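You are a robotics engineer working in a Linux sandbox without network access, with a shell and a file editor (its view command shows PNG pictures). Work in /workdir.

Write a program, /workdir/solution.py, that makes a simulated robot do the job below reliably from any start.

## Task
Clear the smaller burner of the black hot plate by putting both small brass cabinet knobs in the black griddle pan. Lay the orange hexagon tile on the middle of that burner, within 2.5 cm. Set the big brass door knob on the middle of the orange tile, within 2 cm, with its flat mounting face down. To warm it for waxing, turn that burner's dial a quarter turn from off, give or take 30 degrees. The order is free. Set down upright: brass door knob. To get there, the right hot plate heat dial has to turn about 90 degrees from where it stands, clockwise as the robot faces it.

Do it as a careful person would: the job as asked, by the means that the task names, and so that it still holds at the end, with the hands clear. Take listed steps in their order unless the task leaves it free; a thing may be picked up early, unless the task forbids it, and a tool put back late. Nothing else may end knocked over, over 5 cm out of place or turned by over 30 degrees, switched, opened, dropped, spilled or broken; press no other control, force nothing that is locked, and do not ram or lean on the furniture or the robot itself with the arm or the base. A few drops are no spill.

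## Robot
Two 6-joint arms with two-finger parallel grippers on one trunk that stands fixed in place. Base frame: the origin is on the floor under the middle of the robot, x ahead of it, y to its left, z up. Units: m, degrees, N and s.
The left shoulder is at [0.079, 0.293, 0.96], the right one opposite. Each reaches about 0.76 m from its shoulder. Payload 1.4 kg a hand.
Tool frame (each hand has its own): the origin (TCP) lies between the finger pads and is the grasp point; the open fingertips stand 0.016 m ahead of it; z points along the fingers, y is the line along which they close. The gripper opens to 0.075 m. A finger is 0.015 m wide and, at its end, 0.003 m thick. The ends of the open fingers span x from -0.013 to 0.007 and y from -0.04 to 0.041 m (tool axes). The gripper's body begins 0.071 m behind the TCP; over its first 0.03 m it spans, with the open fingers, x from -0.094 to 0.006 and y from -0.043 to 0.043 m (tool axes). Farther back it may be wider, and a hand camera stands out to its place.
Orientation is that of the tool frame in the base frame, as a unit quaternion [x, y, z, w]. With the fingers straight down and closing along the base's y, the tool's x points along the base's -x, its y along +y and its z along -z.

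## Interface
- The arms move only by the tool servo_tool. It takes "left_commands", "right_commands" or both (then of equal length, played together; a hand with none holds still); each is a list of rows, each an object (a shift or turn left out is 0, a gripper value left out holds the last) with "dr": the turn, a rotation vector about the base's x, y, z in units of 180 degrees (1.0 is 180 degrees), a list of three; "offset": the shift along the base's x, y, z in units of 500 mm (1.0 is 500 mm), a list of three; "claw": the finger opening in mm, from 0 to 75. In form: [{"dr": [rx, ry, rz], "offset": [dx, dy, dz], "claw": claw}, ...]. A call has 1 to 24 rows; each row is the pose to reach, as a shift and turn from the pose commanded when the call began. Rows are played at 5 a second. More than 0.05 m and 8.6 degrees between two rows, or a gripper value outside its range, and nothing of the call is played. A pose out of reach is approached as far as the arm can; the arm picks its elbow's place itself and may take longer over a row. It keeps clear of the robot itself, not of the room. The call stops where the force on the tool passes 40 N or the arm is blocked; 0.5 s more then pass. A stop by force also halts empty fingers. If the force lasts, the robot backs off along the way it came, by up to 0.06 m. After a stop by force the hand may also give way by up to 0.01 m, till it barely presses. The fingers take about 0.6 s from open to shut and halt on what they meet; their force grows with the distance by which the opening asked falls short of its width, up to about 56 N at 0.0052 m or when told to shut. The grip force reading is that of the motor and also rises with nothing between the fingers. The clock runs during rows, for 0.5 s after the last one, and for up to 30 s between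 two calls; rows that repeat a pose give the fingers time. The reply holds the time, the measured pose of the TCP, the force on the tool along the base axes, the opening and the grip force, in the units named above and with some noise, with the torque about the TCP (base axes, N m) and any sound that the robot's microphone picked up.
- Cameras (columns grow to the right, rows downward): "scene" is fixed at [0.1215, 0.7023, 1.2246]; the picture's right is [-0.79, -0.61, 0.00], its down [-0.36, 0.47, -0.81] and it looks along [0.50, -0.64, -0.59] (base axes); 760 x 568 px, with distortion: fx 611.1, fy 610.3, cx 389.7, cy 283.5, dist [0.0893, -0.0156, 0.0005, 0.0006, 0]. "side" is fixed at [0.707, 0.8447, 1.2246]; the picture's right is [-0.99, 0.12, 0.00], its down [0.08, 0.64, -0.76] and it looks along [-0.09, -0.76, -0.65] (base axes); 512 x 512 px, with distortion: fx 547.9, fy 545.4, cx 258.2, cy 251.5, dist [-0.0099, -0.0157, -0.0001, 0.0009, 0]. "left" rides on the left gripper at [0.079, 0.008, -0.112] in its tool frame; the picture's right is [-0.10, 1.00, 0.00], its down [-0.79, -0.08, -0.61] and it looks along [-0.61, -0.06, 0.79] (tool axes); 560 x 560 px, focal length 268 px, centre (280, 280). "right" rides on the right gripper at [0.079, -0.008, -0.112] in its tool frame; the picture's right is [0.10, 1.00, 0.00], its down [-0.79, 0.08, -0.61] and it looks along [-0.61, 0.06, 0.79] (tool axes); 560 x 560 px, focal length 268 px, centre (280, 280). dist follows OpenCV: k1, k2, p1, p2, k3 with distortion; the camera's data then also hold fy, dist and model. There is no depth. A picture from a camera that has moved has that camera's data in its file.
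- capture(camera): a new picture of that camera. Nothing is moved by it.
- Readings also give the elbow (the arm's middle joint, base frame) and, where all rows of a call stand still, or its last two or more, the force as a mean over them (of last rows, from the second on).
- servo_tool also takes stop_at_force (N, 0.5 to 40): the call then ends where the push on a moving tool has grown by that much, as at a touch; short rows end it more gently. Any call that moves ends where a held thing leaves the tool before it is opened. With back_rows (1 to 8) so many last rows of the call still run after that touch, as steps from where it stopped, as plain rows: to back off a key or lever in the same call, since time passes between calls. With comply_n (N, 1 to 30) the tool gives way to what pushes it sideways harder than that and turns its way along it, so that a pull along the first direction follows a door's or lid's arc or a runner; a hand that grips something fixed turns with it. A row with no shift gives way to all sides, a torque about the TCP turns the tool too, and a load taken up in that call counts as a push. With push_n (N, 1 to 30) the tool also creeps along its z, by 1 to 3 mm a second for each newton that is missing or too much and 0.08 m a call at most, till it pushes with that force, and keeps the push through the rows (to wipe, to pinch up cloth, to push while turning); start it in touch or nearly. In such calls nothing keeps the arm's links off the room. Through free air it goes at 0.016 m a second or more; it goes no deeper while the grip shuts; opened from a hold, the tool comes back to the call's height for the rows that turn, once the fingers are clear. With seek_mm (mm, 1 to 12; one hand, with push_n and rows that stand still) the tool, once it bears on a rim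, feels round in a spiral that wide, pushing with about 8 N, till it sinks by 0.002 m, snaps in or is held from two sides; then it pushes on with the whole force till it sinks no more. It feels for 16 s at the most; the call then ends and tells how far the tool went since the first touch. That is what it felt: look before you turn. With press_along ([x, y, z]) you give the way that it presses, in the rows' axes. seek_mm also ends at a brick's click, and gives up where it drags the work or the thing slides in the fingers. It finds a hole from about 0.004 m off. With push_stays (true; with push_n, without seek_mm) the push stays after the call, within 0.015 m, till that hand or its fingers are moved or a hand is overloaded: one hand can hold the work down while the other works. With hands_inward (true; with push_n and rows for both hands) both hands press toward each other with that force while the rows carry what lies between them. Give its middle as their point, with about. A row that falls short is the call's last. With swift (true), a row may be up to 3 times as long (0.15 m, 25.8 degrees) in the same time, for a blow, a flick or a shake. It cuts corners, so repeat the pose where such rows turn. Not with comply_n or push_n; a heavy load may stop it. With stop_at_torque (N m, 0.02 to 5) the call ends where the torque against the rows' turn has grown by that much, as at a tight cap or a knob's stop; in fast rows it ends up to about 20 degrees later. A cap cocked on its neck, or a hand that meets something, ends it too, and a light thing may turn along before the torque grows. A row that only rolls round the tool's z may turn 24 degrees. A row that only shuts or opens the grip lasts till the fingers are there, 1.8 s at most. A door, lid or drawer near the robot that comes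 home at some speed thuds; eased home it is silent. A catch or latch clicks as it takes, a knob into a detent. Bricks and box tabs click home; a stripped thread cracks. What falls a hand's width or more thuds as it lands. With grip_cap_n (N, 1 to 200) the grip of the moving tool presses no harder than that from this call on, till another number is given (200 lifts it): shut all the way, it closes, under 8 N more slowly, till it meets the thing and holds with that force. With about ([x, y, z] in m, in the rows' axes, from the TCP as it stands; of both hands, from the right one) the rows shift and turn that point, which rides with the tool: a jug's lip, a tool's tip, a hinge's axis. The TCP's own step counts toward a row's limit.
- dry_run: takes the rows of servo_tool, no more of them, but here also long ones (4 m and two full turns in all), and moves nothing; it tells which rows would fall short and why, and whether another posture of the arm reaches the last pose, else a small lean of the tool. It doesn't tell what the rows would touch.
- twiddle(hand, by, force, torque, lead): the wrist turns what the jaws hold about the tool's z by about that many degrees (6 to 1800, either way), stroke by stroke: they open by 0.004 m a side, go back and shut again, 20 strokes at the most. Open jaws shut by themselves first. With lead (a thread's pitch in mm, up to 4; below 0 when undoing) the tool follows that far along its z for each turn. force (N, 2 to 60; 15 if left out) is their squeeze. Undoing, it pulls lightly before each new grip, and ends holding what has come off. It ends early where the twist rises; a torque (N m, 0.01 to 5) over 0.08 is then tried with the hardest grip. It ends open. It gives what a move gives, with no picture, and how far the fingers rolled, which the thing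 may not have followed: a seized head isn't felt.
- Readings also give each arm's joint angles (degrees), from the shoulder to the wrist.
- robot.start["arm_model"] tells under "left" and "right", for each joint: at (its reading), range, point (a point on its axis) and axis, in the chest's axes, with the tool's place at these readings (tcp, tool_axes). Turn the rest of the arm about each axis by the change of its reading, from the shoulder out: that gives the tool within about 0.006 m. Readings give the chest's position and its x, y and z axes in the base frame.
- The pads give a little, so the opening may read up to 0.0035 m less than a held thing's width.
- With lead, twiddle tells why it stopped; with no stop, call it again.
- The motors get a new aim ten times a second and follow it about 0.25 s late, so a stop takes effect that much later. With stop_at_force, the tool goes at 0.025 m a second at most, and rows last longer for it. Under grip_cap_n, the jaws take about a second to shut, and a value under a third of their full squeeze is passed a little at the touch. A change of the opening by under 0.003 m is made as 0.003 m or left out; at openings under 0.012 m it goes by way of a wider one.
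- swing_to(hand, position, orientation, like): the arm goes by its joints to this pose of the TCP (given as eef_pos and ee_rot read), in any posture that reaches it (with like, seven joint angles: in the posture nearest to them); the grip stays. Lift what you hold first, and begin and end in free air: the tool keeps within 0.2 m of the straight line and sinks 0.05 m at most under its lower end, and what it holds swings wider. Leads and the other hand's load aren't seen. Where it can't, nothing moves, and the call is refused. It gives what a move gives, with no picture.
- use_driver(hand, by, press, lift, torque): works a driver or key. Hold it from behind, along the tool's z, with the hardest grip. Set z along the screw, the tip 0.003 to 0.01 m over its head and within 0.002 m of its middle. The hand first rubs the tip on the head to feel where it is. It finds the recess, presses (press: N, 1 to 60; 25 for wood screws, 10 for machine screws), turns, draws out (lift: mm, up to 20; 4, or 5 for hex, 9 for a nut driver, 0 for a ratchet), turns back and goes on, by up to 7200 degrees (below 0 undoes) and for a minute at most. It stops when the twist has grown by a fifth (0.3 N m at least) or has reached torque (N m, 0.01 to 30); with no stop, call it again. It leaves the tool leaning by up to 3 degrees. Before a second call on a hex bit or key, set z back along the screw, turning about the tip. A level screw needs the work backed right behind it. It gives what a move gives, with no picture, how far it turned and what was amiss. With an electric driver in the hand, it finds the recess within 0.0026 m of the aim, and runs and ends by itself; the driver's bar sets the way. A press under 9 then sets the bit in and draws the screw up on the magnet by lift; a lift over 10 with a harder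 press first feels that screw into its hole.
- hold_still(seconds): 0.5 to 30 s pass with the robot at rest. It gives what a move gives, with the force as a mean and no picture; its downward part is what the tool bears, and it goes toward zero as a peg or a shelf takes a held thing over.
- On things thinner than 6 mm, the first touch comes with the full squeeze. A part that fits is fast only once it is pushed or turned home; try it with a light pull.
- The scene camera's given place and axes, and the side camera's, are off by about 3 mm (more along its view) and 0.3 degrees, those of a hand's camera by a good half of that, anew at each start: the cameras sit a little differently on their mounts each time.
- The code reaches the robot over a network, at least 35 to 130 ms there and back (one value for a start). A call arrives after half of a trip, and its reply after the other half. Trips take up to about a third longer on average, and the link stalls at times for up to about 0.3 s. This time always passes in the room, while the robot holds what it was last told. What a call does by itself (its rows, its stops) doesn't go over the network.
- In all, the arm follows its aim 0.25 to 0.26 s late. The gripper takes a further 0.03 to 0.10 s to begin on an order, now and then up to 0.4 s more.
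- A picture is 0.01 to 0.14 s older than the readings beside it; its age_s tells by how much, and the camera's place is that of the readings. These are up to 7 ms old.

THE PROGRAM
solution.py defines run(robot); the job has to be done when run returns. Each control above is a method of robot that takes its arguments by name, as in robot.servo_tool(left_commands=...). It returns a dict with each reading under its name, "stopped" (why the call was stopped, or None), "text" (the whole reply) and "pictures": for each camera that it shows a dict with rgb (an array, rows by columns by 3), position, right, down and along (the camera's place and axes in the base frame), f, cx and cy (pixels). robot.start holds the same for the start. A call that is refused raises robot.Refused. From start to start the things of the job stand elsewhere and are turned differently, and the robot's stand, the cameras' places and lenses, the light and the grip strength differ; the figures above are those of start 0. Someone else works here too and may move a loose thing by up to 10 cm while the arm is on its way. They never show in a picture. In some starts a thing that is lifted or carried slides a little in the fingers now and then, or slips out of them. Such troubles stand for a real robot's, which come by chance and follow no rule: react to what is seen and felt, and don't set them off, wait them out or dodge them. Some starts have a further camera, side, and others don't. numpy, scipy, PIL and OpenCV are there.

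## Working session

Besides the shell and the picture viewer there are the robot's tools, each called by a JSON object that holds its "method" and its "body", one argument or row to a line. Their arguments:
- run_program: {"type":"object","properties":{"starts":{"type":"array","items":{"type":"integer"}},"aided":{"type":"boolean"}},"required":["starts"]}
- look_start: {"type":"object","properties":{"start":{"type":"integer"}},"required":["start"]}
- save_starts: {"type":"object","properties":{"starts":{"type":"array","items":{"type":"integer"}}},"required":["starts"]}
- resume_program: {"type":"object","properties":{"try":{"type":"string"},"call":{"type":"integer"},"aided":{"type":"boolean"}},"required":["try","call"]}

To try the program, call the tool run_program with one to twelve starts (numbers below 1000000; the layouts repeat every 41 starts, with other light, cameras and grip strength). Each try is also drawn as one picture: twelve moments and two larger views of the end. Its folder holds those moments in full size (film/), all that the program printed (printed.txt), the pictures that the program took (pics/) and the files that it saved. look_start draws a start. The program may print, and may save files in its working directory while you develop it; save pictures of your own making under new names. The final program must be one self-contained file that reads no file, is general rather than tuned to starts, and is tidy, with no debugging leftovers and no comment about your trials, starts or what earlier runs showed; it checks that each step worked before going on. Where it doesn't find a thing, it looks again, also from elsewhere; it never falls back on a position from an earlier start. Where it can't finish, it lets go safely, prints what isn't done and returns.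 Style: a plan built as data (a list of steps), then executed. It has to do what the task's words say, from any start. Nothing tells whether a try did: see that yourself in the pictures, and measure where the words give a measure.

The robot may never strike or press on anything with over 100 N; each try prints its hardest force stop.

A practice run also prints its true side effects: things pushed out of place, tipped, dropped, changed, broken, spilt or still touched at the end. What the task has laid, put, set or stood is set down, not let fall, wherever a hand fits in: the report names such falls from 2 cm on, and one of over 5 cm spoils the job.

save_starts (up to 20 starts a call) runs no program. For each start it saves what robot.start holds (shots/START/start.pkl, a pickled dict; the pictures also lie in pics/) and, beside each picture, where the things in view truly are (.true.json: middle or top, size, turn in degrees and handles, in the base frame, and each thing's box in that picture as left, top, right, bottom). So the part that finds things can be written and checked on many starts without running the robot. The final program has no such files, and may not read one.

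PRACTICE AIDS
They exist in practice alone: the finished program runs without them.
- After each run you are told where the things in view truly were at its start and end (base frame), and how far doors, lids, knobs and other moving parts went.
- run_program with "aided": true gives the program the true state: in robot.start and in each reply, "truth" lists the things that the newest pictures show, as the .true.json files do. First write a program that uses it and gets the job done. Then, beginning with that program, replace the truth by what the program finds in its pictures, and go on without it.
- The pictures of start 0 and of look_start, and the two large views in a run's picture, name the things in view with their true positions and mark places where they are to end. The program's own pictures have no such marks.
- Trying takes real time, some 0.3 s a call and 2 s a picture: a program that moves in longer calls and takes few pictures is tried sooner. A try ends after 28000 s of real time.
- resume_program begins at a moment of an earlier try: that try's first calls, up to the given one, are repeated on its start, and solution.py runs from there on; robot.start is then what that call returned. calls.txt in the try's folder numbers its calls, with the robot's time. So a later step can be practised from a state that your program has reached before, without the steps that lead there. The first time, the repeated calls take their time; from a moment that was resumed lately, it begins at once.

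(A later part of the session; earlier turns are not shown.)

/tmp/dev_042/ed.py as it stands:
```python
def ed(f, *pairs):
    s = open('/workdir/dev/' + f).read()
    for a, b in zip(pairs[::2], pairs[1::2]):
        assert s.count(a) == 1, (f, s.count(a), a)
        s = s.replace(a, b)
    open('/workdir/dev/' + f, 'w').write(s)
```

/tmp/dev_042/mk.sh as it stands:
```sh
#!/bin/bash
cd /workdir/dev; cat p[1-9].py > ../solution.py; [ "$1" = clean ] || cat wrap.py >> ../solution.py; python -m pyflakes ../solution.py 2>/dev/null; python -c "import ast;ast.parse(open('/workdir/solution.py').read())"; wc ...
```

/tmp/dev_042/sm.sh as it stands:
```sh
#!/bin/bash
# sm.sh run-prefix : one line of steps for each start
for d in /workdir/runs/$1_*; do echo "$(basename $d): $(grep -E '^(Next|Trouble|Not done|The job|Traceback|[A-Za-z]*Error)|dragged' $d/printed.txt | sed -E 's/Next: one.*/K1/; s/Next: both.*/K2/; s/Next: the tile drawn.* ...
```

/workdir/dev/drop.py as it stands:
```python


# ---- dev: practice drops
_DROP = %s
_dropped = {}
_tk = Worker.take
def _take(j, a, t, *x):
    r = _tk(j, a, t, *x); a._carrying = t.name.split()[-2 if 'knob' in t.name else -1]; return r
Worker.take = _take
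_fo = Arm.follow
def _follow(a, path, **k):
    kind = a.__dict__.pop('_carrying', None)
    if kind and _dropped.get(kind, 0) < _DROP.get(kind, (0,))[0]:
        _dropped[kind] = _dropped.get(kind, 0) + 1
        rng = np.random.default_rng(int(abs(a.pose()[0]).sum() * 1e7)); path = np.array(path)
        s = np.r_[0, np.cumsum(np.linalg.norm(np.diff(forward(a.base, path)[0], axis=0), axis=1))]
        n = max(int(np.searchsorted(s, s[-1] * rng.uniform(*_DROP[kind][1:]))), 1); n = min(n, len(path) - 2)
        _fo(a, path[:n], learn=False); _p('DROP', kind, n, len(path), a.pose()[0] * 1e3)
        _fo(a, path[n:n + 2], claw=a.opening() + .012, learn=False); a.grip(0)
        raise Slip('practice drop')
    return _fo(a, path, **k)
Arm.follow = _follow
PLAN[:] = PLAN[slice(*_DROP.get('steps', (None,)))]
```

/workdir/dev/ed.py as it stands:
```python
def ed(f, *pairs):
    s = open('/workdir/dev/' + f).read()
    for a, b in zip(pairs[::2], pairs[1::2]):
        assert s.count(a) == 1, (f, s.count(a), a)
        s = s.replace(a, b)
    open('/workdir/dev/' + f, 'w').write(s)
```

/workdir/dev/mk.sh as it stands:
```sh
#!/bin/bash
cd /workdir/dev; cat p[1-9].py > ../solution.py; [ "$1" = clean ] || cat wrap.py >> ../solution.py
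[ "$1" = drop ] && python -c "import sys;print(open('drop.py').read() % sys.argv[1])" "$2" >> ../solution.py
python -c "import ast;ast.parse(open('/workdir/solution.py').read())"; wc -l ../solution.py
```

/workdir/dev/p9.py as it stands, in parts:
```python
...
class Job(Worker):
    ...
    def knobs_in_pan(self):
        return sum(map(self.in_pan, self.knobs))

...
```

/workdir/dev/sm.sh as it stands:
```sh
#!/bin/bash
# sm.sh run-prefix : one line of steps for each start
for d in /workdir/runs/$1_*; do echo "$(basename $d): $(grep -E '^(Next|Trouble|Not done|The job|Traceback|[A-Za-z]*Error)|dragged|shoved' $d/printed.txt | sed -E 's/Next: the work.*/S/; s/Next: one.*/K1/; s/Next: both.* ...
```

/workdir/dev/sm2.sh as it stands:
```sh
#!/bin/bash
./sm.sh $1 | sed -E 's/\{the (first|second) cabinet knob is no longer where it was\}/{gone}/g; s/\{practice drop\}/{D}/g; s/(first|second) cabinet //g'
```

{"method": "run_program", "body": {
  "starts": [205,211,223,253,262,226,208,212],
  "aided": true
}}

```text
start 205: the program ran to its end; ended at 270 s after 118 calls; force stops 0; side effects: none; picture: runs/064_start205/film.png
truly, at the start (base frame, m): cabinet knob middle [0.59, 0.03, 0.527], turned 180.0 degrees; griddle pan middle [0.686, 0.217, 0.537], turned -30.0 degrees; cabinet knob middle [0.65, 0.05, 0.527], turned 180.0 degrees; hexagon floor tile middle [0.5, -0.22, 0.493], turned 180.0 degrees; right plate top [0.64, 0.015, 0.515], turned -90.0 degrees; brass door knob middle [0.619, -0.248, 0.472], turned 51.0 degrees; right hot plate heat dial middle [0.499, 0.015, 0.479], turned to 210.0 degrees (shut 210.0, open 0.0); soda cup middle [0.53, -0.475, 0.815], turned 180.0 degrees; finish nail box middle [0.5, -0.22, 0.465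], turned 180.0 degrees; left hot plate heat dial middle [0.499, 0.265, 0.479], turned to 210.0 degrees (shut 210.0, open 0.0); hot plate middle [0.635, 0.14, 0.477], turned -90.0 degrees
truly, at the end (base frame, m): cabinet knob middle [0.565, 0.173, 0.534], turned 27.0 degrees; griddle pan middle [0.686, 0.217, 0.537], turned -30.0 degrees; cabinet knob middle [0.62, 0.218, 0.532], turned -166.0 degrees; hexagon floor tile middle [0.5, -0.22, 0.493], turned 180.0 degrees; right plate top [0.64, 0.015, 0.515], turned -90.0 degrees; brass door knob middle [0.619, -0.248, 0.472], turned 51.0 degrees; right hot plate heat dial middle [0.499, 0.015, 0.479], turned to 210.0 degrees (shut 210.0, open 0.0); soda cup middle [0.53, -0.475, 0.815], turned 180.0 degrees
truly, parts that move: right hot plate heat dial turns from 210 (shut) to 0 (open) degrees: 210 at the start, 210 to 210 on the way, 210 at the end; left hot plate heat dial turns from 210 (shut) to 0 (open) degrees: 210 at the start, 210 to 210 on the way, 210 at the end

start 211: the program ran to its end; ended at 309 s after 130 calls; force stops 0; side effects: cabinet knob was let fall 3 cm into its place; picture: runs/064_start211/film.png
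truly, at the start (base frame, m): cabinet knob middle [0.59, -0.07, 0.527], turned 180.0 degrees; griddle pan middle [0.686, 0.117, 0.537], turned -30.0 degrees; cabinet knob middle [0.65, -0.05, 0.527], turned 180.0 degrees; hexagon floor tile middle [0.5, -0.32, 0.493], turned 180.0 degrees; right plate top [0.64, -0.085, 0.515], turned -90.0 degrees; brass door knob middle [0.629, -0.282, 0.472], turned 36.0 degrees; right hot plate heat dial middle [0.499, -0.085, 0.479], turned to 210.0 degrees (shut 210.0, open 0.0); soda cup middle [0.53, -0.575, 0.815], turned 180.0 degrees; finish nail box middle [0.5, -0.32, 0.465], turned 180.0 degrees; left hot plate heat dial middle [0.499, 0.165, 0.479], turned to 210.0 degrees (shut 210.0, open 0.0); takeout box middle [0.7, -0.61, 0.77], turned -90.0 degrees; hot plate middle [0.635, 0.04, 0.477], turned -90.0 degrees
truly, at the end (base frame, m): cabinet knob middle [0.603, 0.065, 0.534], turned 159.0 degrees; griddle pan middle [0.686, 0.117, 0.537], turned -30.0 degrees; cabinet knob middle [0.566, 0.122, 0.532], turned -162.0 degrees; hexagon floor tile middle [0.5, -0.32, 0.493], turned 180.0 degrees; right plate top [0.64, -0.085, 0.515], turned -90.0 degrees; brass door knob middle [0.629, -0.282, 0.472], turned 36.0 degrees; right hot plate heat dial middle [0.499, -0.085, 0.479], turned to 210.0 degrees (shut 210.0, open 0.0); soda cup middle [0.53, -0.575, 0.815], turned 180.0 degrees
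truly, parts that move: right hot plate heat dial turns from 210 (shut) to 0 (open) degrees: 210 at the start, 210 to 210 on the way, 210 at the end; left hot plate heat dial turns from 210 (shut) to 0 (open) degrees: 210 at the start, 210 to 210 on the way, 210 at the end

start 223: the program ran to its end; ended at 342 s after 143 calls; force stops 0; side effects: none; picture: runs/064_start223/film.png
truly, at the start (base frame, m): cabinet knob middle [0.59, -0.02, 0.527], turned 180.0 degrees; griddle pan middle [0.686, 0.167, 0.537], turned -30.0 degrees; cabinet knob middle [0.65, 0.0, 0.527], turned 180.0 degrees; hexagon floor tile middle [0.5, -0.27, 0.493], turned 180.0 degrees; right plate top [0.64, -0.035, 0.515], turned -90.0 degrees; brass door knob middle [0.632, -0.281, 0.472], turned -118.0 degrees; right hot plate heat dial middle [0.499, -0.035, 0.479], turned to 210.0 degrees (shut 210.0, open 0.0); left hot plate heat dial middle [0.499, 0.215, 0.479], turned to 210.0 degrees (shut 210.0, open 0.0); soda cup middle [0.53, -0.525, 0.815], turned 180.0 degrees; hot plate middle [0.635, 0.09, 0.477], turned -90.0 degrees; finish nail box middle [0.5, -0.27, 0.465], turned 180.0 degrees
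truly, at the end (base frame, m): cabinet knob middle [0.624, 0.133, 0.534], turned 167.0 degrees; griddle pan middle [0.702, 0.177, 0.537], turned -33.0 degrees; cabinet knob middle [0.615, 0.191, 0.532], turned -167.0 degrees; hexagon floor tile middle [0.5, -0.27, 0.493], turned 180.0 degrees; right plate top [0.64, -0.035, 0.515], turned -90.0 degrees; brass door knob middle [0.632, -0.281, 0.472], turned -118.0 degrees; right hot plate heat dial middle [0.499, -0.035, 0.479], turned to 210.0 degrees (shut 210.0, open 0.0); soda cup middle [0.53, -0.525, 0.815], turned 180.0 degrees
truly, parts that move: right hot plate heat dial turns from 210 (shut) to 0 (open) degrees: 210 at the start, 210 to 210 on the way, 210 at the end; left hot plate heat dial turns from 210 (shut) to 0 (open) degrees: 210 at the start, 210 to 210 on the way, 210 at the end

start 253: the program ran to its end; ended at 282 s after 117 calls; force stops 0; side effects: cabinet knob was let fall 2 cm into its place; picture: runs/064_start253/film.png
truly, at the start (base frame, m): cabinet knob middle [0.59, 0.03, 0.527], turned 180.0 degrees; griddle pan middle [0.686, 0.217, 0.537], turned -30.0 degrees; cabinet knob middle [0.65, 0.05, 0.527], turned 180.0 degrees; hexagon floor tile middle [0.5, -0.22, 0.493], turned 180.0 degrees; right plate top [0.64, 0.015, 0.515], turned -90.0 degrees; brass door knob middle [0.603, -0.225, 0.472], turned 71.0 degrees; right hot plate heat dial middle [0.499, 0.015, 0.479], turned to 210.0 degrees (shut 210.0, open 0.0); soda cup middle [0.53, -0.475, 0.815], turned 180.0 degrees; left hot plate heat dial middle [0.499, 0.265, 0.479], turned to 210.0 degrees (shut 210.0, open 0.0); finish nail box middle [0.5, -0.22, 0.465], turned 180.0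 degrees
truly, at the end (base frame, m): cabinet knob middle [0.628, 0.189, 0.532], turned -176.0 degrees; griddle pan middle [0.697, 0.229, 0.537], turned -34.0 degrees; cabinet knob middle [0.609, 0.244, 0.532], turned -163.0 degrees; hexagon floor tile middle [0.5, -0.22, 0.493], turned 180.0 degrees; right plate top [0.64, 0.015, 0.515], turned -90.0 degrees; brass door knob middle [0.603, -0.225, 0.472], turned 71.0 degrees; right hot plate heat dial middle [0.499, 0.015, 0.479], turned to 210.0 degrees (shut 210.0, open 0.0); soda cup middle [0.53, -0.475, 0.815], turned 180.0 degrees
truly, parts that move: right hot plate heat dial turns from 210 (shut) to 0 (open) degrees: 210 at the start, 210 to 210 on the way, 210 at the end; left hot plate heat dial turns from 210 (shut) to 0 (open) degrees: 210 at the start, 210 to 210 on the way, 210 at the end

start 262: the program ran to its end; ended at 312 s after 143 calls; force stops 0; side effects: none; picture: runs/064_start262/film.png
truly, at the start (base frame, m): cabinet knob middle [0.54, -0.02, 0.527], turned 180.0 degrees; griddle pan middle [0.636, 0.167, 0.537], turned -30.0 degrees; cabinet knob middle [0.6, 0.0, 0.527], turned 180.0 degrees; hexagon floor tile middle [0.45, -0.27, 0.493], turned 180.0 degrees; right plate top [0.59, -0.035, 0.515], turned -90.0 degrees; brass door knob middle [0.554, -0.283, 0.472], turned 91.0 degrees; right hot plate heat dial middle [0.449, -0.035, 0.479], turned to 210.0 degrees (shut 210.0, open 0.0); soda cup middle [0.48, -0.525, 0.815], turned 180.0 degrees; creamer jar lid middle [0.528, 0.622, 0.534], turned -110.0 degrees; takeout box middle [0.65, -0.56, 0.77], turned -90.0 degrees; plate middle [0.485, 0.47, 0.451], turned 180.0 degrees; creamer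 jar middle [0.528, 0.622, 0.489], turned -110.0 degrees; finish nail box middle [0.45, -0.27, 0.465], turned 180.0 degrees; sugar jar lid middle [0.535, 0.779, 0.554], turned -110.0 degrees; left hot plate heat dial middle [0.449, 0.215, 0.479], turned to 210.0 degrees (shut 210.0, open 0.0)
truly, at the end (base frame, m): cabinet knob middle [0.575, 0.238, 0.534], turned -97.0 degrees; griddle pan middle [0.636, 0.167, 0.537], turned -30.0 degrees; cabinet knob middle [0.569, 0.167, 0.532], turned -167.0 degrees; hexagon floor tile middle [0.45, -0.27, 0.493], turned 180.0 degrees; right plate top [0.59, -0.035, 0.515], turned -90.0 degrees; brass door knob middle [0.554, -0.283, 0.472], turned 91.0 degrees; right hot plate heat dial middle [0.449, -0.035, 0.479], turned to 210.0 degrees (shut 210.0, open 0.0); soda cup middle [0.48, -0.525, 0.815], turned 180.0 degrees
truly, parts that move: right hot plate heat dial turns from 210 (shut) to 0 (open) degrees: 210 at the start, 210 to 210 on the way, 210 at the end; left hot plate heat dial turns from 210 (shut) to 0 (open) degrees: 210 at the start, 210 to 210 on the way, 210 at the end

start 226: the program ran to its end; ended at 353 s after 157 calls; force stops 0; side effects: none; picture: runs/064_start226/film.png
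truly, at the start (base frame, m): cabinet knob middle [0.59, -0.02, 0.527], turned 180.0 degrees; griddle pan middle [0.686, 0.167, 0.537], turned -30.0 degrees; cabinet knob middle [0.65, 0.0, 0.527], turned 180.0 degrees; hexagon floor tile middle [0.5, -0.27, 0.493], turned 180.0 degrees; right plate top [0.64, -0.035, 0.515], turned -90.0 degrees; brass door knob middle [0.594, -0.27, 0.472], turned -1.0 degrees; right hot plate heat dial middle [0.499, -0.035, 0.479], turned to 210.0 degrees (shut 210.0, open 0.0); soda cup middle [0.53, -0.525, 0.815], turned 180.0 degrees; takeout box middle [0.7, -0.56, 0.77], turned -90.0 degrees; finish nail box middle [0.5, -0.27, 0.465], turned 180.0 degrees; left hot plate heat dial middle [0.499, 0.215, 0.479], turned to 210.0 degrees (shut 210.0, open 0.0)
truly, at the end (base frame, m): cabinet knob middle [0.643, 0.229, 0.534], turned 83.0 degrees; griddle pan middle [0.686, 0.167, 0.537], turned -30.0 degrees; cabinet knob middle [0.631, 0.124, 0.532], turned -173.0 degrees; hexagon floor tile middle [0.5, -0.27, 0.493], turned 180.0 degrees; right plate top [0.64, -0.035, 0.515], turned -90.0 degrees; brass door knob middle [0.594, -0.27, 0.472], turned -1.0 degrees; right hot plate heat dial middle [0.499, -0.035, 0.479], turned to 210.0 degrees (shut 210.0, open 0.0); soda cup middle [0.53, -0.525, 0.815], turned 180.0 degrees
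truly, parts that move: right hot plate heat dial turns from 210 (shut) to 0 (open) degrees: 210 at the start, 210 to 210 on the way, 210 at the end; left hot plate heat dial turns from 210 (shut) to 0 (open) degrees: 210 at the start, 210 to 210 on the way, 210 at the end

start 208: the program ran to its end; ended at 255 s after 110 calls; force stops 0; side effects: none; picture: runs/064_start208/film.png
truly, at the start (base frame, m): cabinet knob middle [0.59, 0.13, 0.527], turned 180.0 degrees; griddle pan middle [0.686, 0.317, 0.537], turned -30.0 degrees; cabinet knob middle [0.65, 0.15, 0.527], turned 180.0 degrees; hexagon floor tile middle [0.5, -0.12, 0.493], turned 180.0 degrees; right plate top [0.64, 0.115, 0.515], turned -90.0 degrees; brass door knob middle [0.599, -0.178, 0.472], turned -8.0 degrees; right hot plate heat dial middle [0.499, 0.115, 0.479], turned to 210.0 degrees (shut 210.0, open 0.0); soda cup middle [0.53, -0.375, 0.815], turned 180.0 degrees; left hot plate heat dial middle [0.499, 0.365, 0.479], turned to 210.0 degrees (shut 210.0, open 0.0); takeout box middle [0.7, -0.41, 0.77], turned -90.0 degrees; finish nail box middle [0.5, -0.12, 0.465], turned 180.0 degrees; hot plate middle [0.635, 0.24, 0.477], turned -90.0 degrees; microwave door middle [0.448, -0.514, 0.591], turned to 0.0 degrees (shut 0.0, open 100.0)
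truly, at the end (base frame, m): cabinet knob middle [0.622, 0.389, 0.534], turned -173.0 degrees; griddle pan middle [0.686, 0.317, 0.537], turned -30.0 degrees; cabinet knob middle [0.621, 0.319, 0.532], turned -162.0 degrees; hexagon floor tile middle [0.5, -0.12, 0.493], turned 180.0 degrees; right plate top [0.64, 0.115, 0.515], turned -90.0 degrees; brass door knob middle [0.599, -0.178, 0.472], turned -8.0 degrees; right hot plate heat dial middle [0.499, 0.115, 0.479], turned to 210.0 degrees (shut 210.0, open 0.0); soda cup middle [0.53, -0.375, 0.815], turned 180.0 degrees; microwave door middle [0.448, -0.514, 0.591], turned to 0.0 degrees (shut 0.0, open 100.0); takeout box middle [0.57, -0.59, 0.76], turned -90.0 degrees
truly, parts that move: right hot plate heat dial turns from 210 (shut) to 0 (open) degrees: 210 at the start, 210 to 210 on the way, 210 at the end; left hot plate heat dial turns from 210 (shut) to 0 (open) degrees: 210 at the start, 210 to 210 on the way, 210 at the end; microwave door turns from 0 (shut) to 100 (open) degrees: 0 at the start, 0 to 0 on the way, 0 at the end

start 212: the program ran to its end; ended at 232 s after 106 calls; force stops 0; side effects: cabinet knob was let fall 3 cm into its place; picture: runs/064_start212/film.png
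truly, at the start (base frame, m): cabinet knob middle [0.59, 0.03, 0.527], turned 180.0 degrees; griddle pan middle [0.686, 0.217, 0.537], turned -30.0 degrees; cabinet knob middle [0.65, 0.05, 0.527], turned 180.0 degrees; hexagon floor tile middle [0.5, -0.22, 0.493], turned 180.0 degrees; right plate top [0.64, 0.015, 0.515], turned -90.0 degrees; brass door knob middle [0.603, -0.225, 0.472], turned 71.0 degrees; right hot plate heat dial middle [0.499, 0.015, 0.479], turned to 210.0 degrees (shut 210.0, open 0.0); soda cup middle [0.53, -0.475, 0.815], turned 180.0 degrees; finish nail box middle [0.5, -0.22, 0.465], turned 180.0 degrees; takeout box middle [0.7, -0.51, 0.77], turned -90.0 degrees; left hot plate heat dial middle [0.499, 0.265, 0.479], turned to 210.0 degrees (shut 210.0, open 0.0); microwave door middle [0.448, -0.614, 0.591], turned to 0.0 degrees (shut 0.0, open 100.0)
truly, at the end (base frame, m): cabinet knob middle [0.579, 0.175, 0.534], turned -138.0 degrees; griddle pan middle [0.686, 0.217, 0.537], turned -30.0 degrees; cabinet knob middle [0.596, 0.229, 0.532], turned -180.0 degrees; hexagon floor tile middle [0.5, -0.22, 0.493], turned 180.0 degrees; right plate top [0.64, 0.015, 0.515], turned -90.0 degrees; brass door knob middle [0.603, -0.225, 0.472], turned 71.0 degrees; right hot plate heat dial middle [0.499, 0.015, 0.479], turned to 210.0 degrees (shut 210.0, open 0.0); soda cup middle [0.53, -0.475, 0.815], turned 180.0 degrees
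truly, parts that move: right hot plate heat dial turns from 210 (shut) to 0 (open) degrees: 210 at the start, 210 to 210 on the way, 210 at the end; left hot plate heat dial turns from 210 (shut) to 0 (open) degrees: 210 at the start, 210 to 210 on the way, 210 at the end; microwave door turns from 0 (shut) to 100 (open) degrees: 0 at the start, 0 to 0 on the way, 0 at the end
```

```bash
cd /workdir/dev; ./sm2.sh 064
```

```text
064_start205: S K1 {D} K1 (drag) K1 {D} K2 (drag) K2 DONE 
064_start208: S K1 {D} K1 {the left arm was stopped: stopped in row 4 (left hand): the held thing} K1 K2 DONE 
064_start211: S K1 {D} K1 (drag) K1 (drag) K1 {D} K2 DONE 
064_start212: S K1 {D} K1 (drag) K1 {D} K2 DONE 
064_start223: S K1 {D} K1 (pan) S K1 {D} K2 (drag) K2 DONE 
064_start226: S K1 {D} K1 (drag) K1 {D} K1 K2 (drag) K2 {the left arm was stopped: stopped in row 11 (left hand): the held thin} DONE 
064_start253: S K1 {D} K1 (pan) S K1 {D} K2 DONE 
064_start262: S K1 {D} K1 (drag) K1 {D} K1 K2 DONE 
```

```bash
cd /workdir/dev; python - <<'E'
from ed import ed
ed('drop.py',"else -1]; return r","else -1]\n    if a._carrying == 'cabinet' and j.knobs_in_pan() < _DROP.get('after', 0): a._carrying = None\n    return r")
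E
./mk.sh drop "{'cabinet': (3,.15,.4), 'after': 1, 'steps': (3,)}"
```

```text
2087 ../solution.py
```

{"method": "run_program", "body": {
  "starts": [205,211,223,225,262,226,208,213,206,233],
  "aided": true
}}

```text
start 205: the program ran to its end; ended at 517 s after 207 calls; force stops 0; side effects: none; picture: runs/065_start205/film.png
truly, at the start (base frame, m): cabinet knob middle [0.59, 0.03, 0.527], turned 180.0 degrees; griddle pan middle [0.686, 0.217, 0.537], turned -30.0 degrees; cabinet knob middle [0.65, 0.05, 0.527], turned 180.0 degrees; hexagon floor tile middle [0.5, -0.22, 0.493], turned 180.0 degrees; right plate top [0.64, 0.015, 0.515], turned -90.0 degrees; brass door knob middle [0.619, -0.248, 0.472], turned 51.0 degrees; right hot plate heat dial middle [0.499, 0.015, 0.479], turned to 210.0 degrees (shut 210.0, open 0.0); soda cup middle [0.53, -0.475, 0.815], turned 180.0 degrees; finish nail box middle [0.5, -0.22, 0.465], turned 180.0 degrees; left hot plate heat dial middle [0.499, 0.265, 0.479], turned to 210.0 degrees (shut 210.0, open 0.0); hot plate middle [0.635, 0.14, 0.477], turned -90.0 degrees
truly, at the end (base frame, m): cabinet knob middle [0.636, 0.235, 0.534], turned 171.0 degrees; griddle pan middle [0.687, 0.226, 0.537], turned -37.0 degrees; cabinet knob middle [0.627, 0.305, 0.532], turned -166.0 degrees; hexagon floor tile middle [0.5, -0.22, 0.493], turned 180.0 degrees; right plate top [0.612, 0.023, 0.515], turned -95.0 degrees; brass door knob middle [0.619, -0.248, 0.472], turned 51.0 degrees; right hot plate heat dial middle [0.471, 0.035, 0.479], turned to 210.0 degrees (shut 210.0, open 0.0); soda cup middle [0.53, -0.475, 0.815], turned 180.0 degrees
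truly, parts that move: right hot plate heat dial turns from 210 (shut) to 0 (open) degrees: 210 at the start, 208.7 to 210 on the way, 210 at the end; left hot plate heat dial turns from 210 (shut) to 0 (open) degrees: 210 at the start, 210 to 210 on the way, 210 at the end

start 211: the program ran to its end; ended at 720 s after 309 calls; force stops 0; side effects: cabinet knob was let fall 4 cm into its place; picture: runs/065_start211/film.png
truly, at the start (base frame, m): cabinet knob middle [0.59, -0.07, 0.527], turned 180.0 degrees; griddle pan middle [0.686, 0.117, 0.537], turned -30.0 degrees; cabinet knob middle [0.65, -0.05, 0.527], turned 180.0 degrees; hexagon floor tile middle [0.5, -0.32, 0.493], turned 180.0 degrees; right plate top [0.64, -0.085, 0.515], turned -90.0 degrees; brass door knob middle [0.629, -0.282, 0.472], turned 36.0 degrees; right hot plate heat dial middle [0.499, -0.085, 0.479], turned to 210.0 degrees (shut 210.0, open 0.0); soda cup middle [0.53, -0.575, 0.815], turned 180.0 degrees; finish nail box middle [0.5, -0.32, 0.465], turned 180.0 degrees; left hot plate heat dial middle [0.499, 0.165, 0.479], turned to 210.0 degrees (shut 210.0, open 0.0); takeout box middle [0.7, -0.61, 0.77], turned -90.0 degrees; hot plate middle [0.635, 0.04, 0.477], turned -90.0 degrees
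truly, at the end (base frame, m): cabinet knob middle [0.643, 0.218, 0.532], turned -164.0 degrees; griddle pan middle [0.701, 0.143, 0.537], turned -38.0 degrees; cabinet knob middle [0.625, 0.052, 0.519], turned -142.0 degrees; hexagon floor tile middle [0.5, -0.32, 0.493], turned 180.0 degrees; right plate top [0.611, -0.078, 0.515], turned -95.0 degrees; brass door knob middle [0.629, -0.282, 0.472], turned 36.0 degrees; right hot plate heat dial middle [0.47, -0.067, 0.479], turned to 210.0 degrees (shut 210.0, open 0.0); soda cup middle [0.53, -0.575, 0.815], turned 180.0 degrees
truly, parts that move: right hot plate heat dial turns from 210 (shut) to 0 (open) degrees: 210 at the start, 206.4 to 210 on the way, 210 at the end; left hot plate heat dial turns from 210 (shut) to 0 (open) degrees: 210 at the start, 210 to 210 on the way, 210 at the end

start 223: the program ran to its end; ended at 458 s after 208 calls; force stops 0; side effects: none; picture: runs/065_start223/film.png
truly, at the start (base frame, m): cabinet knob middle [0.59, -0.02, 0.527], turned 180.0 degrees; griddle pan middle [0.686, 0.167, 0.537], turned -30.0 degrees; cabinet knob middle [0.65, 0.0, 0.527], turned 180.0 degrees; hexagon floor tile middle [0.5, -0.27, 0.493], turned 180.0 degrees; right plate top [0.64, -0.035, 0.515], turned -90.0 degrees; brass door knob middle [0.632, -0.281, 0.472], turned -118.0 degrees; right hot plate heat dial middle [0.499, -0.035, 0.479], turned to 210.0 degrees (shut 210.0, open 0.0); left hot plate heat dial middle [0.499, 0.215, 0.479], turned to 210.0 degrees (shut 210.0, open 0.0); soda cup middle [0.53, -0.525, 0.815], turned 180.0 degrees; hot plate middle [0.635, 0.09, 0.477], turned -90.0 degrees; finish nail box middle [0.5, -0.27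, 0.465], turned 180.0 degrees
truly, at the end (base frame, m): cabinet knob middle [0.636, 0.248, 0.532], turned -158.0 degrees; griddle pan middle [0.701, 0.178, 0.537], turned -32.0 degrees; cabinet knob middle [0.615, 0.192, 0.534], turned -101.0 degrees; hexagon floor tile middle [0.5, -0.27, 0.493], turned 180.0 degrees; right plate top [0.64, -0.035, 0.515], turned -90.0 degrees; brass door knob middle [0.632, -0.281, 0.472], turned -118.0 degrees; right hot plate heat dial middle [0.498, -0.035, 0.479], turned to 210.0 degrees (shut 210.0, open 0.0); soda cup middle [0.53, -0.525, 0.815], turned 180.0 degrees
truly, parts that move: right hot plate heat dial turns from 210 (shut) to 0 (open) degrees: 210 at the start, 210 to 210 on the way, 210 at the end; left hot plate heat dial turns from 210 (shut) to 0 (open) degrees: 210 at the start, 210 to 210 on the way, 210 at the end

start 225: the program ran to its end; ended at 716 s after 306 calls; force stops 0; side effects: none; picture: runs/065_start225/film.png
truly, at the start (base frame, m): cabinet knob middle [0.64, 0.08, 0.527], turned 180.0 degrees; griddle pan middle [0.736, 0.267, 0.537], turned -30.0 degrees; cabinet knob middle [0.7, 0.1, 0.527], turned 180.0 degrees; hexagon floor tile middle [0.55, -0.17, 0.493], turned 180.0 degrees; right plate top [0.69, 0.065, 0.515], turned -90.0 degrees; brass door knob middle [0.687, -0.189, 0.472], turned -136.0 degrees; right hot plate heat dial middle [0.549, 0.065, 0.479], turned to 210.0 degrees (shut 210.0, open 0.0); soda cup middle [0.58, -0.425, 0.815], turned 180.0 degrees; finish nail box middle [0.55, -0.17, 0.465], turned 180.0 degrees; left hot plate heat dial middle [0.549, 0.315, 0.479], turned to 210.0 degrees (shut 210.0, open 0.0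)
truly, at the end (base frame, m): cabinet knob middle [0.684, 0.364, 0.532], turned -163.0 degrees; griddle pan middle [0.738, 0.289, 0.537], turned -38.0 degrees; cabinet knob middle [0.689, 0.297, 0.534], turned 178.0 degrees; hexagon floor tile middle [0.55, -0.17, 0.493], turned 180.0 degrees; right plate top [0.661, 0.073, 0.515], turned -95.0 degrees; brass door knob middle [0.687, -0.189, 0.472], turned -136.0 degrees; right hot plate heat dial middle [0.52, 0.085, 0.479], turned to 210.0 degrees (shut 210.0, open 0.0); soda cup middle [0.58, -0.425, 0.815], turned 180.0 degrees
truly, parts that move: right hot plate heat dial turns from 210 (shut) to 0 (open) degrees: 210 at the start, 208.2 to 210 on the way, 210 at the end; left hot plate heat dial turns from 210 (shut) to 0 (open) degrees: 210 at the start, 210 to 210 on the way, 210 at the end; microwave door turns from 0 (shut) to 100 (open) degrees: 0 at the start, 0 to 0 on the way, 0 at the end

start 262: the program ran to its end; ended at 384 s after 168 calls; force stops 0; side effects: none; picture: runs/065_start262/film.png
truly, at the start (base frame, m): cabinet knob middle [0.54, -0.02, 0.527], turned 180.0 degrees; griddle pan middle [0.636, 0.167, 0.537], turned -30.0 degrees; cabinet knob middle [0.6, 0.0, 0.527], turned 180.0 degrees; hexagon floor tile middle [0.45, -0.27, 0.493], turned 180.0 degrees; right plate top [0.59, -0.035, 0.515], turned -90.0 degrees; brass door knob middle [0.554, -0.283, 0.472], turned 91.0 degrees; right hot plate heat dial middle [0.449, -0.035, 0.479], turned to 210.0 degrees (shut 210.0, open 0.0); soda cup middle [0.48, -0.525, 0.815], turned 180.0 degrees; creamer jar lid middle [0.528, 0.622, 0.534], turned -110.0 degrees; takeout box middle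 [0.65, -0.56, 0.77], turned -90.0 degrees; plate middle [0.485, 0.47, 0.451], turned 180.0 degrees; creamer jar middle [0.528, 0.622, 0.489], turned -110.0 degrees; finish nail box middle [0.45, -0.27, 0.465], turned 180.0 degrees; sugar jar lid middle [0.535, 0.779, 0.554], turned -110.0 degrees; left hot plate heat dial middle [0.449, 0.215, 0.479], turned to 210.0 degrees (shut 210.0, open 0.0)
truly, at the end (base frame, m): cabinet knob middle [0.509, 0.181, 0.532], turned -157.0 degrees; griddle pan middle [0.632, 0.173, 0.537], turned -32.0 degrees; cabinet knob middle [0.579, 0.132, 0.532], turned -166.0 degrees; hexagon floor tile middle [0.45, -0.27, 0.493], turned 180.0 degrees; right plate top [0.59, -0.035, 0.515], turned -90.0 degrees; brass door knob middle [0.554, -0.283, 0.472], turned 91.0 degrees; right hot plate heat dial middle [0.449, -0.035, 0.479], turned to 210.0 degrees (shut 210.0, open 0.0); soda cup middle [0.48, -0.525, 0.815], turned 180.0 degrees
truly, parts that move: right hot plate heat dial turns from 210 (shut) to 0 (open) degrees: 210 at the start, 210 to 210 on the way, 210 at the end; left hot plate heat dial turns from 210 (shut) to 0 (open) degrees: 210 at the start, 210 to 210 on the way, 210 at the end

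start 226: the program ran to its end; ended at 610 s after 270 calls; force stops 0; side effects: cabinet knob was let fall 4 cm into its place; picture: runs/065_start226/film.png
truly, at the start (base frame, m): cabinet knob middle [0.59, -0.02, 0.527], turned 180.0 degrees; griddle pan middle [0.686, 0.167, 0.537], turned -30.0 degrees; cabinet knob middle [0.65, 0.0, 0.527], turned 180.0 degrees; hexagon floor tile middle [0.5, -0.27, 0.493], turned 180.0 degrees; right plate top [0.64, -0.035, 0.515], turned -90.0 degrees; brass door knob middle [0.594, -0.27, 0.472], turned -1.0 degrees; right hot plate heat dial middle [0.499, -0.035, 0.479], turned to 210.0 degrees (shut 210.0, open 0.0); soda cup middle [0.53, -0.525, 0.815], turned 180.0 degrees; takeout box middle [0.7, -0.56, 0.77], turned -90.0 degrees; finish nail box middle [0.5, -0.27, 0.465], turned 180.0 degrees; left hot plate heat dial middle [0.499, 0.215, 0.479], turned to 210.0 degrees (shut 210.0, open 0.0)
truly, at the end (base frame, m): cabinet knob middle [0.646, 0.263, 0.532], turned -160.0 degrees; griddle pan middle [0.702, 0.186, 0.537], turned -35.0 degrees; cabinet knob middle [0.621, 0.076, 0.519], turned 98.0 degrees; hexagon floor tile middle [0.5, -0.27, 0.493], turned 180.0 degrees; right plate top [0.64, -0.035, 0.515], turned -90.0 degrees; brass door knob middle [0.594, -0.27, 0.472], turned -1.0 degrees; right hot plate heat dial middle [0.499, -0.035, 0.479], turned to 210.0 degrees (shut 210.0, open 0.0); soda cup middle [0.53, -0.525, 0.815], turned 180.0 degrees
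truly, parts that move: right hot plate heat dial turns from 210 (shut) to 0 (open) degrees: 210 at the start, 210 to 210 on the way, 210 at the end; left hot plate heat dial turns from 210 (shut) to 0 (open) degrees: 210 at the start, 210 to 210 on the way, 210 at the end

start 208: the program ran to its end; ended at 382 s after 172 calls; force stops 0; side effects: none; picture: runs/065_start208/film.png
truly, at the start (base frame, m): cabinet knob middle [0.59, 0.13, 0.527], turned 180.0 degrees; griddle pan middle [0.686, 0.317, 0.537], turned -30.0 degrees; cabinet knob middle [0.65, 0.15, 0.527], turned 180.0 degrees; hexagon floor tile middle [0.5, -0.12, 0.493], turned 180.0 degrees; right plate top [0.64, 0.115, 0.515], turned -90.0 degrees; brass door knob middle [0.599, -0.178, 0.472], turned -8.0 degrees; right hot plate heat dial middle [0.499, 0.115, 0.479], turned to 210.0 degrees (shut 210.0, open 0.0); soda cup middle [0.53, -0.375, 0.815], turned 180.0 degrees; left hot plate heat dial middle [0.499, 0.365, 0.479], turned to 210.0 degrees (shut 210.0, open 0.0); takeout box middle [0.7, -0.41, 0.77], turned -90.0 degrees; finish nail box middle [0.5, -0.12, 0.465], turned 180.0 degrees; hot plate middle [0.635, 0.24, 0.477], turned -90.0 degrees; microwave door middle [0.448, -0.514, 0.591], turned to 0.0 degrees (shut 0.0, open 100.0)
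truly, at the end (base frame, m): cabinet knob middle [0.618, 0.391, 0.532], turned -149.0 degrees; griddle pan middle [0.689, 0.323, 0.537], turned -27.0 degrees; cabinet knob middle [0.62, 0.32, 0.534], turned 92.0 degrees; hexagon floor tile middle [0.5, -0.12, 0.493], turned 180.0 degrees; right plate top [0.64, 0.115, 0.515], turned -90.0 degrees; brass door knob middle [0.599, -0.178, 0.472], turned -8.0 degrees; right hot plate heat dial middle [0.499, 0.115, 0.479], turned to 210.0 degrees (shut 210.0, open 0.0); soda cup middle [0.53, -0.375, 0.815], turned 180.0 degrees; microwave door middle [0.448, -0.514, 0.591], turned to 0.0 degrees (shut 0.0, open 100.0); takeout box middle [0.57, -0.59, 0.76], turned -90.0 degrees
truly, parts that move: right hot plate heat dial turns from 210 (shut) to 0 (open) degrees: 210 at the start, 210 to 210 on the way, 210 at the end; left hot plate heat dial turns from 210 (shut) to 0 (open) degrees: 210 at the start, 210 to 210 on the way, 210 at the end; microwave door turns from 0 (shut) to 100 (open) degrees: 0 at the start, 0 to 0 on the way, 0 at the end

start 213: the program ran to its end; ended at 357 s after 153 calls; force stops 0; side effects: none; picture: runs/065_start213/film.png
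truly, at the start (base frame, m): cabinet knob middle [0.54, -0.12, 0.527], turned 180.0 degrees; griddle pan middle [0.636, 0.067, 0.537], turned -30.0 degrees; cabinet knob middle [0.6, -0.1, 0.527], turned 180.0 degrees; hexagon floor tile middle [0.45, -0.37, 0.493], turned 180.0 degrees; right plate top [0.59, -0.135, 0.515], turned -90.0 degrees; brass door knob middle [0.569, -0.363, 0.472], turned -56.0 degrees; right hot plate heat dial middle [0.448, -0.135, 0.479], turned to 210.0 degrees (shut 210.0, open 0.0); left hot plate heat dial middle [0.449, 0.115, 0.479], turned to 210.0 degrees (shut 210.0, open 0.0); hot plate middle [0.585, -0.01, 0.477], turned -90.0 degrees; soda cup middle [0.48, -0.625, 0.815], turned 180.0 degrees; finish nail box middle [0.45, -0.37, 0.465], turned 180.0 degrees
truly, at the end (base frame, m): cabinet knob middle [0.509, 0.107, 0.532], turned -159.0 degrees; griddle pan middle [0.636, 0.067, 0.537], turned -30.0 degrees; cabinet knob middle [0.539, 0.049, 0.532], turned -165.0 degrees; hexagon floor tile middle [0.45, -0.37, 0.493], turned 180.0 degrees; right plate top [0.59, -0.135, 0.515], turned -90.0 degrees; brass door knob middle [0.569, -0.363, 0.472], turned -56.0 degrees; right hot plate heat dial middle [0.448, -0.135, 0.479], turned to 210.0 degrees (shut 210.0, open 0.0); soda cup middle [0.48, -0.625, 0.815], turned 180.0 degrees
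truly, parts that move: right hot plate heat dial turns from 210 (shut) to 0 (open) degrees: 210 at the start, 210 to 210 on the way, 210 at the end; left hot plate heat dial turns from 210 (shut) to 0 (open) degrees: 210 at the start, 210 to 210 on the way, 210 at the end

start 206: the program ran to its end; ended at 273 s after 119 calls; force stops 0; side effects: none; picture: runs/065_start206/film.png
truly, at the start (base frame, m): cabinet knob middle [0.467, 0.226, 0.527], turned -135.0 degrees; griddle pan middle [0.402, 0.426, 0.537], turned 15.0 degrees; cabinet knob middle [0.495, 0.283, 0.527], turned -135.0 degrees; hexagon floor tile middle [0.58, -0.014, 0.493], turned -135.0 degrees; right plate top [0.513, 0.251, 0.515], turned -45.0 degrees; brass door knob middle [0.655, 0.095, 0.472], turned -87.0 degrees; right hot plate heat dial middle [0.413, 0.151, 0.479], turned to 210.0 degrees (shut 210.0, open 0.0); left hot plate heat dial middle [0.236, 0.328, 0.479], turned to 210.0 degrees (shut 210.0, open 0.0); hot plate middle [0.42, 0.336, 0.477], turned -45.0 degrees; finish nail box middle [0.58, -0.014, 0.465], turned -135.0 degrees
truly, at the end (base frame, m): cabinet knob middle [0.357, 0.43, 0.532], turned -99.0 degrees; griddle pan middle [0.402, 0.426, 0.537], turned 15.0 degrees; cabinet knob middle [0.39, 0.373, 0.534], turned -111.0 degrees; hexagon floor tile middle [0.58, -0.014, 0.493], turned -135.0 degrees; right plate top [0.513, 0.251, 0.515], turned -45.0 degrees; brass door knob middle [0.655, 0.095, 0.472], turned -87.0 degrees; right hot plate heat dial middle [0.413, 0.151, 0.479], turned to 210.0 degrees (shut 210.0, open 0.0)
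truly, parts that move: right hot plate heat dial turns from 210 (shut) to 0 (open) degrees: 210 at the start, 210 to 210 on the way, 210 at the end; left hot plate heat dial turns from 210 (shut) to 0 (open) degrees: 210 at the start, 210 to 210 on the way, 210 at the end

start 233: the program ran to its end; ended at 261 s after 105 calls; force stops 0; side effects: none; picture: runs/065_start233/film.png
truly, at the start (base frame, m): cabinet knob middle [0.438, -0.396, 0.527], turned 135.0 degrees; griddle pan middle [0.638, -0.331, 0.537], turned -75.0 degrees; cabinet knob middle [0.495, -0.424, 0.527], turned 135.0 degrees; hexagon floor tile middle [0.198, -0.509, 0.493], turned 135.0 degrees; right plate top [0.463, -0.442, 0.515], turned -135.0 degrees; brass door knob middle [0.252, -0.655, 0.472], turned 119.0 degrees; right hot plate heat dial middle [0.363, -0.342, 0.479], turned to 210.0 degrees (shut 210.0, open 0.0); finish nail box middle [0.198, -0.509, 0.465], turned 135.0 degrees; soda cup middle [0.039, -0.711, 0.815], turned 135.0 degrees; left hot plate heat dial middle [0.54, -0.165, 0.479], turned to 210.0 degrees (shut 210.0, open 0.0); hot plate middle [0.548, -0.35, 0.477], turned -135.0 degrees
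truly, at the end (base frame, m): cabinet knob middle [0.645, -0.234, 0.532], turned 156.0 degrees; griddle pan middle [0.638, -0.331, 0.537], turned -75.0 degrees; cabinet knob middle [0.566, -0.334, 0.532], turned 171.0 degrees; hexagon floor tile middle [0.198, -0.509, 0.493], turned 135.0 degrees; right plate top [0.463, -0.442, 0.515], turned -135.0 degrees; brass door knob middle [0.252, -0.655, 0.472], turned 119.0 degrees; right hot plate heat dial middle [0.363, -0.342, 0.479], turned to 210.0 degrees (shut 210.0, open 0.0); soda cup middle [0.039, -0.711, 0.815], turned 135.0 degrees
truly, parts that move: right hot plate heat dial turns from 210 (shut) to 0 (open) degrees: 210 at the start, 210 to 210 on the way, 210 at the end; left hot plate heat dial turns from 210 (shut) to 0 (open) degrees: 210 at the start, 210 to 210 on the way, 210 at the end
```

```bash
cd /workdir/dev; ./sm2.sh 065
```

```text
065_start205: S K1 {gone} K1 K2 (pla) S K2 {D} K2 {D} K2 {D} K2 (pan) S K2 DONE 
065_start206: S K1 K2 {D} K2 {D} K2 {D} K2 DONE 
065_start208: S K1 K2 {D} K2 {D} K2 {D} K2 (drag) K2 (drag) K2 DONE 
065_start211: S K1 K2 {D} K2 (pan) S K2 (pan) S K2 (drag) K2 (drag) K2 {D} K2 (pla) {the right arm came too near the robot itself} Trouble while letting go: the right arm came too near the robot itself S K2 {the right arm is not where it was sent} K2 {the fingers did not meet the knob} K2 {the fingers did not meet the knob} Not done: both cabinet knobs in the pan 
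065_start213: S K1 {the right arm was stopped: stopped in row 5 (right hand): the held thi} K1 K2 {D} K2 {D} K2 {D} K2 DONE 
065_start223: S K1 K2 (drag) K2 {D} K2 (pan) S K2 (drag) K2 {D} K2 {D} K2 DONE 
065_start225: S K1 K2 (pla) S K2 {D} K2 {D} K2 (pan) S K2 (drag) K2 {D} K2 (pan) S K2 (pan) S K2 (drag) K2 DONE 
065_start226: S K1 K2 (drag) K2 {D} K2 (pan) S K2 {D} K2 (drag) K2 (drag) K2 (drag) K2 {D} K2 (pan) S K2 (drag) Not done: both cabinet knobs in the pan 
065_start233: S K1 K2 {D} K2 {D} K2 {D} DONE 
065_start262: S K1 {gone} K1 K2 {D} K2 {the fingers did not meet the knob} K2 (drag) K2 (drag) K2 {D} DONE 
```

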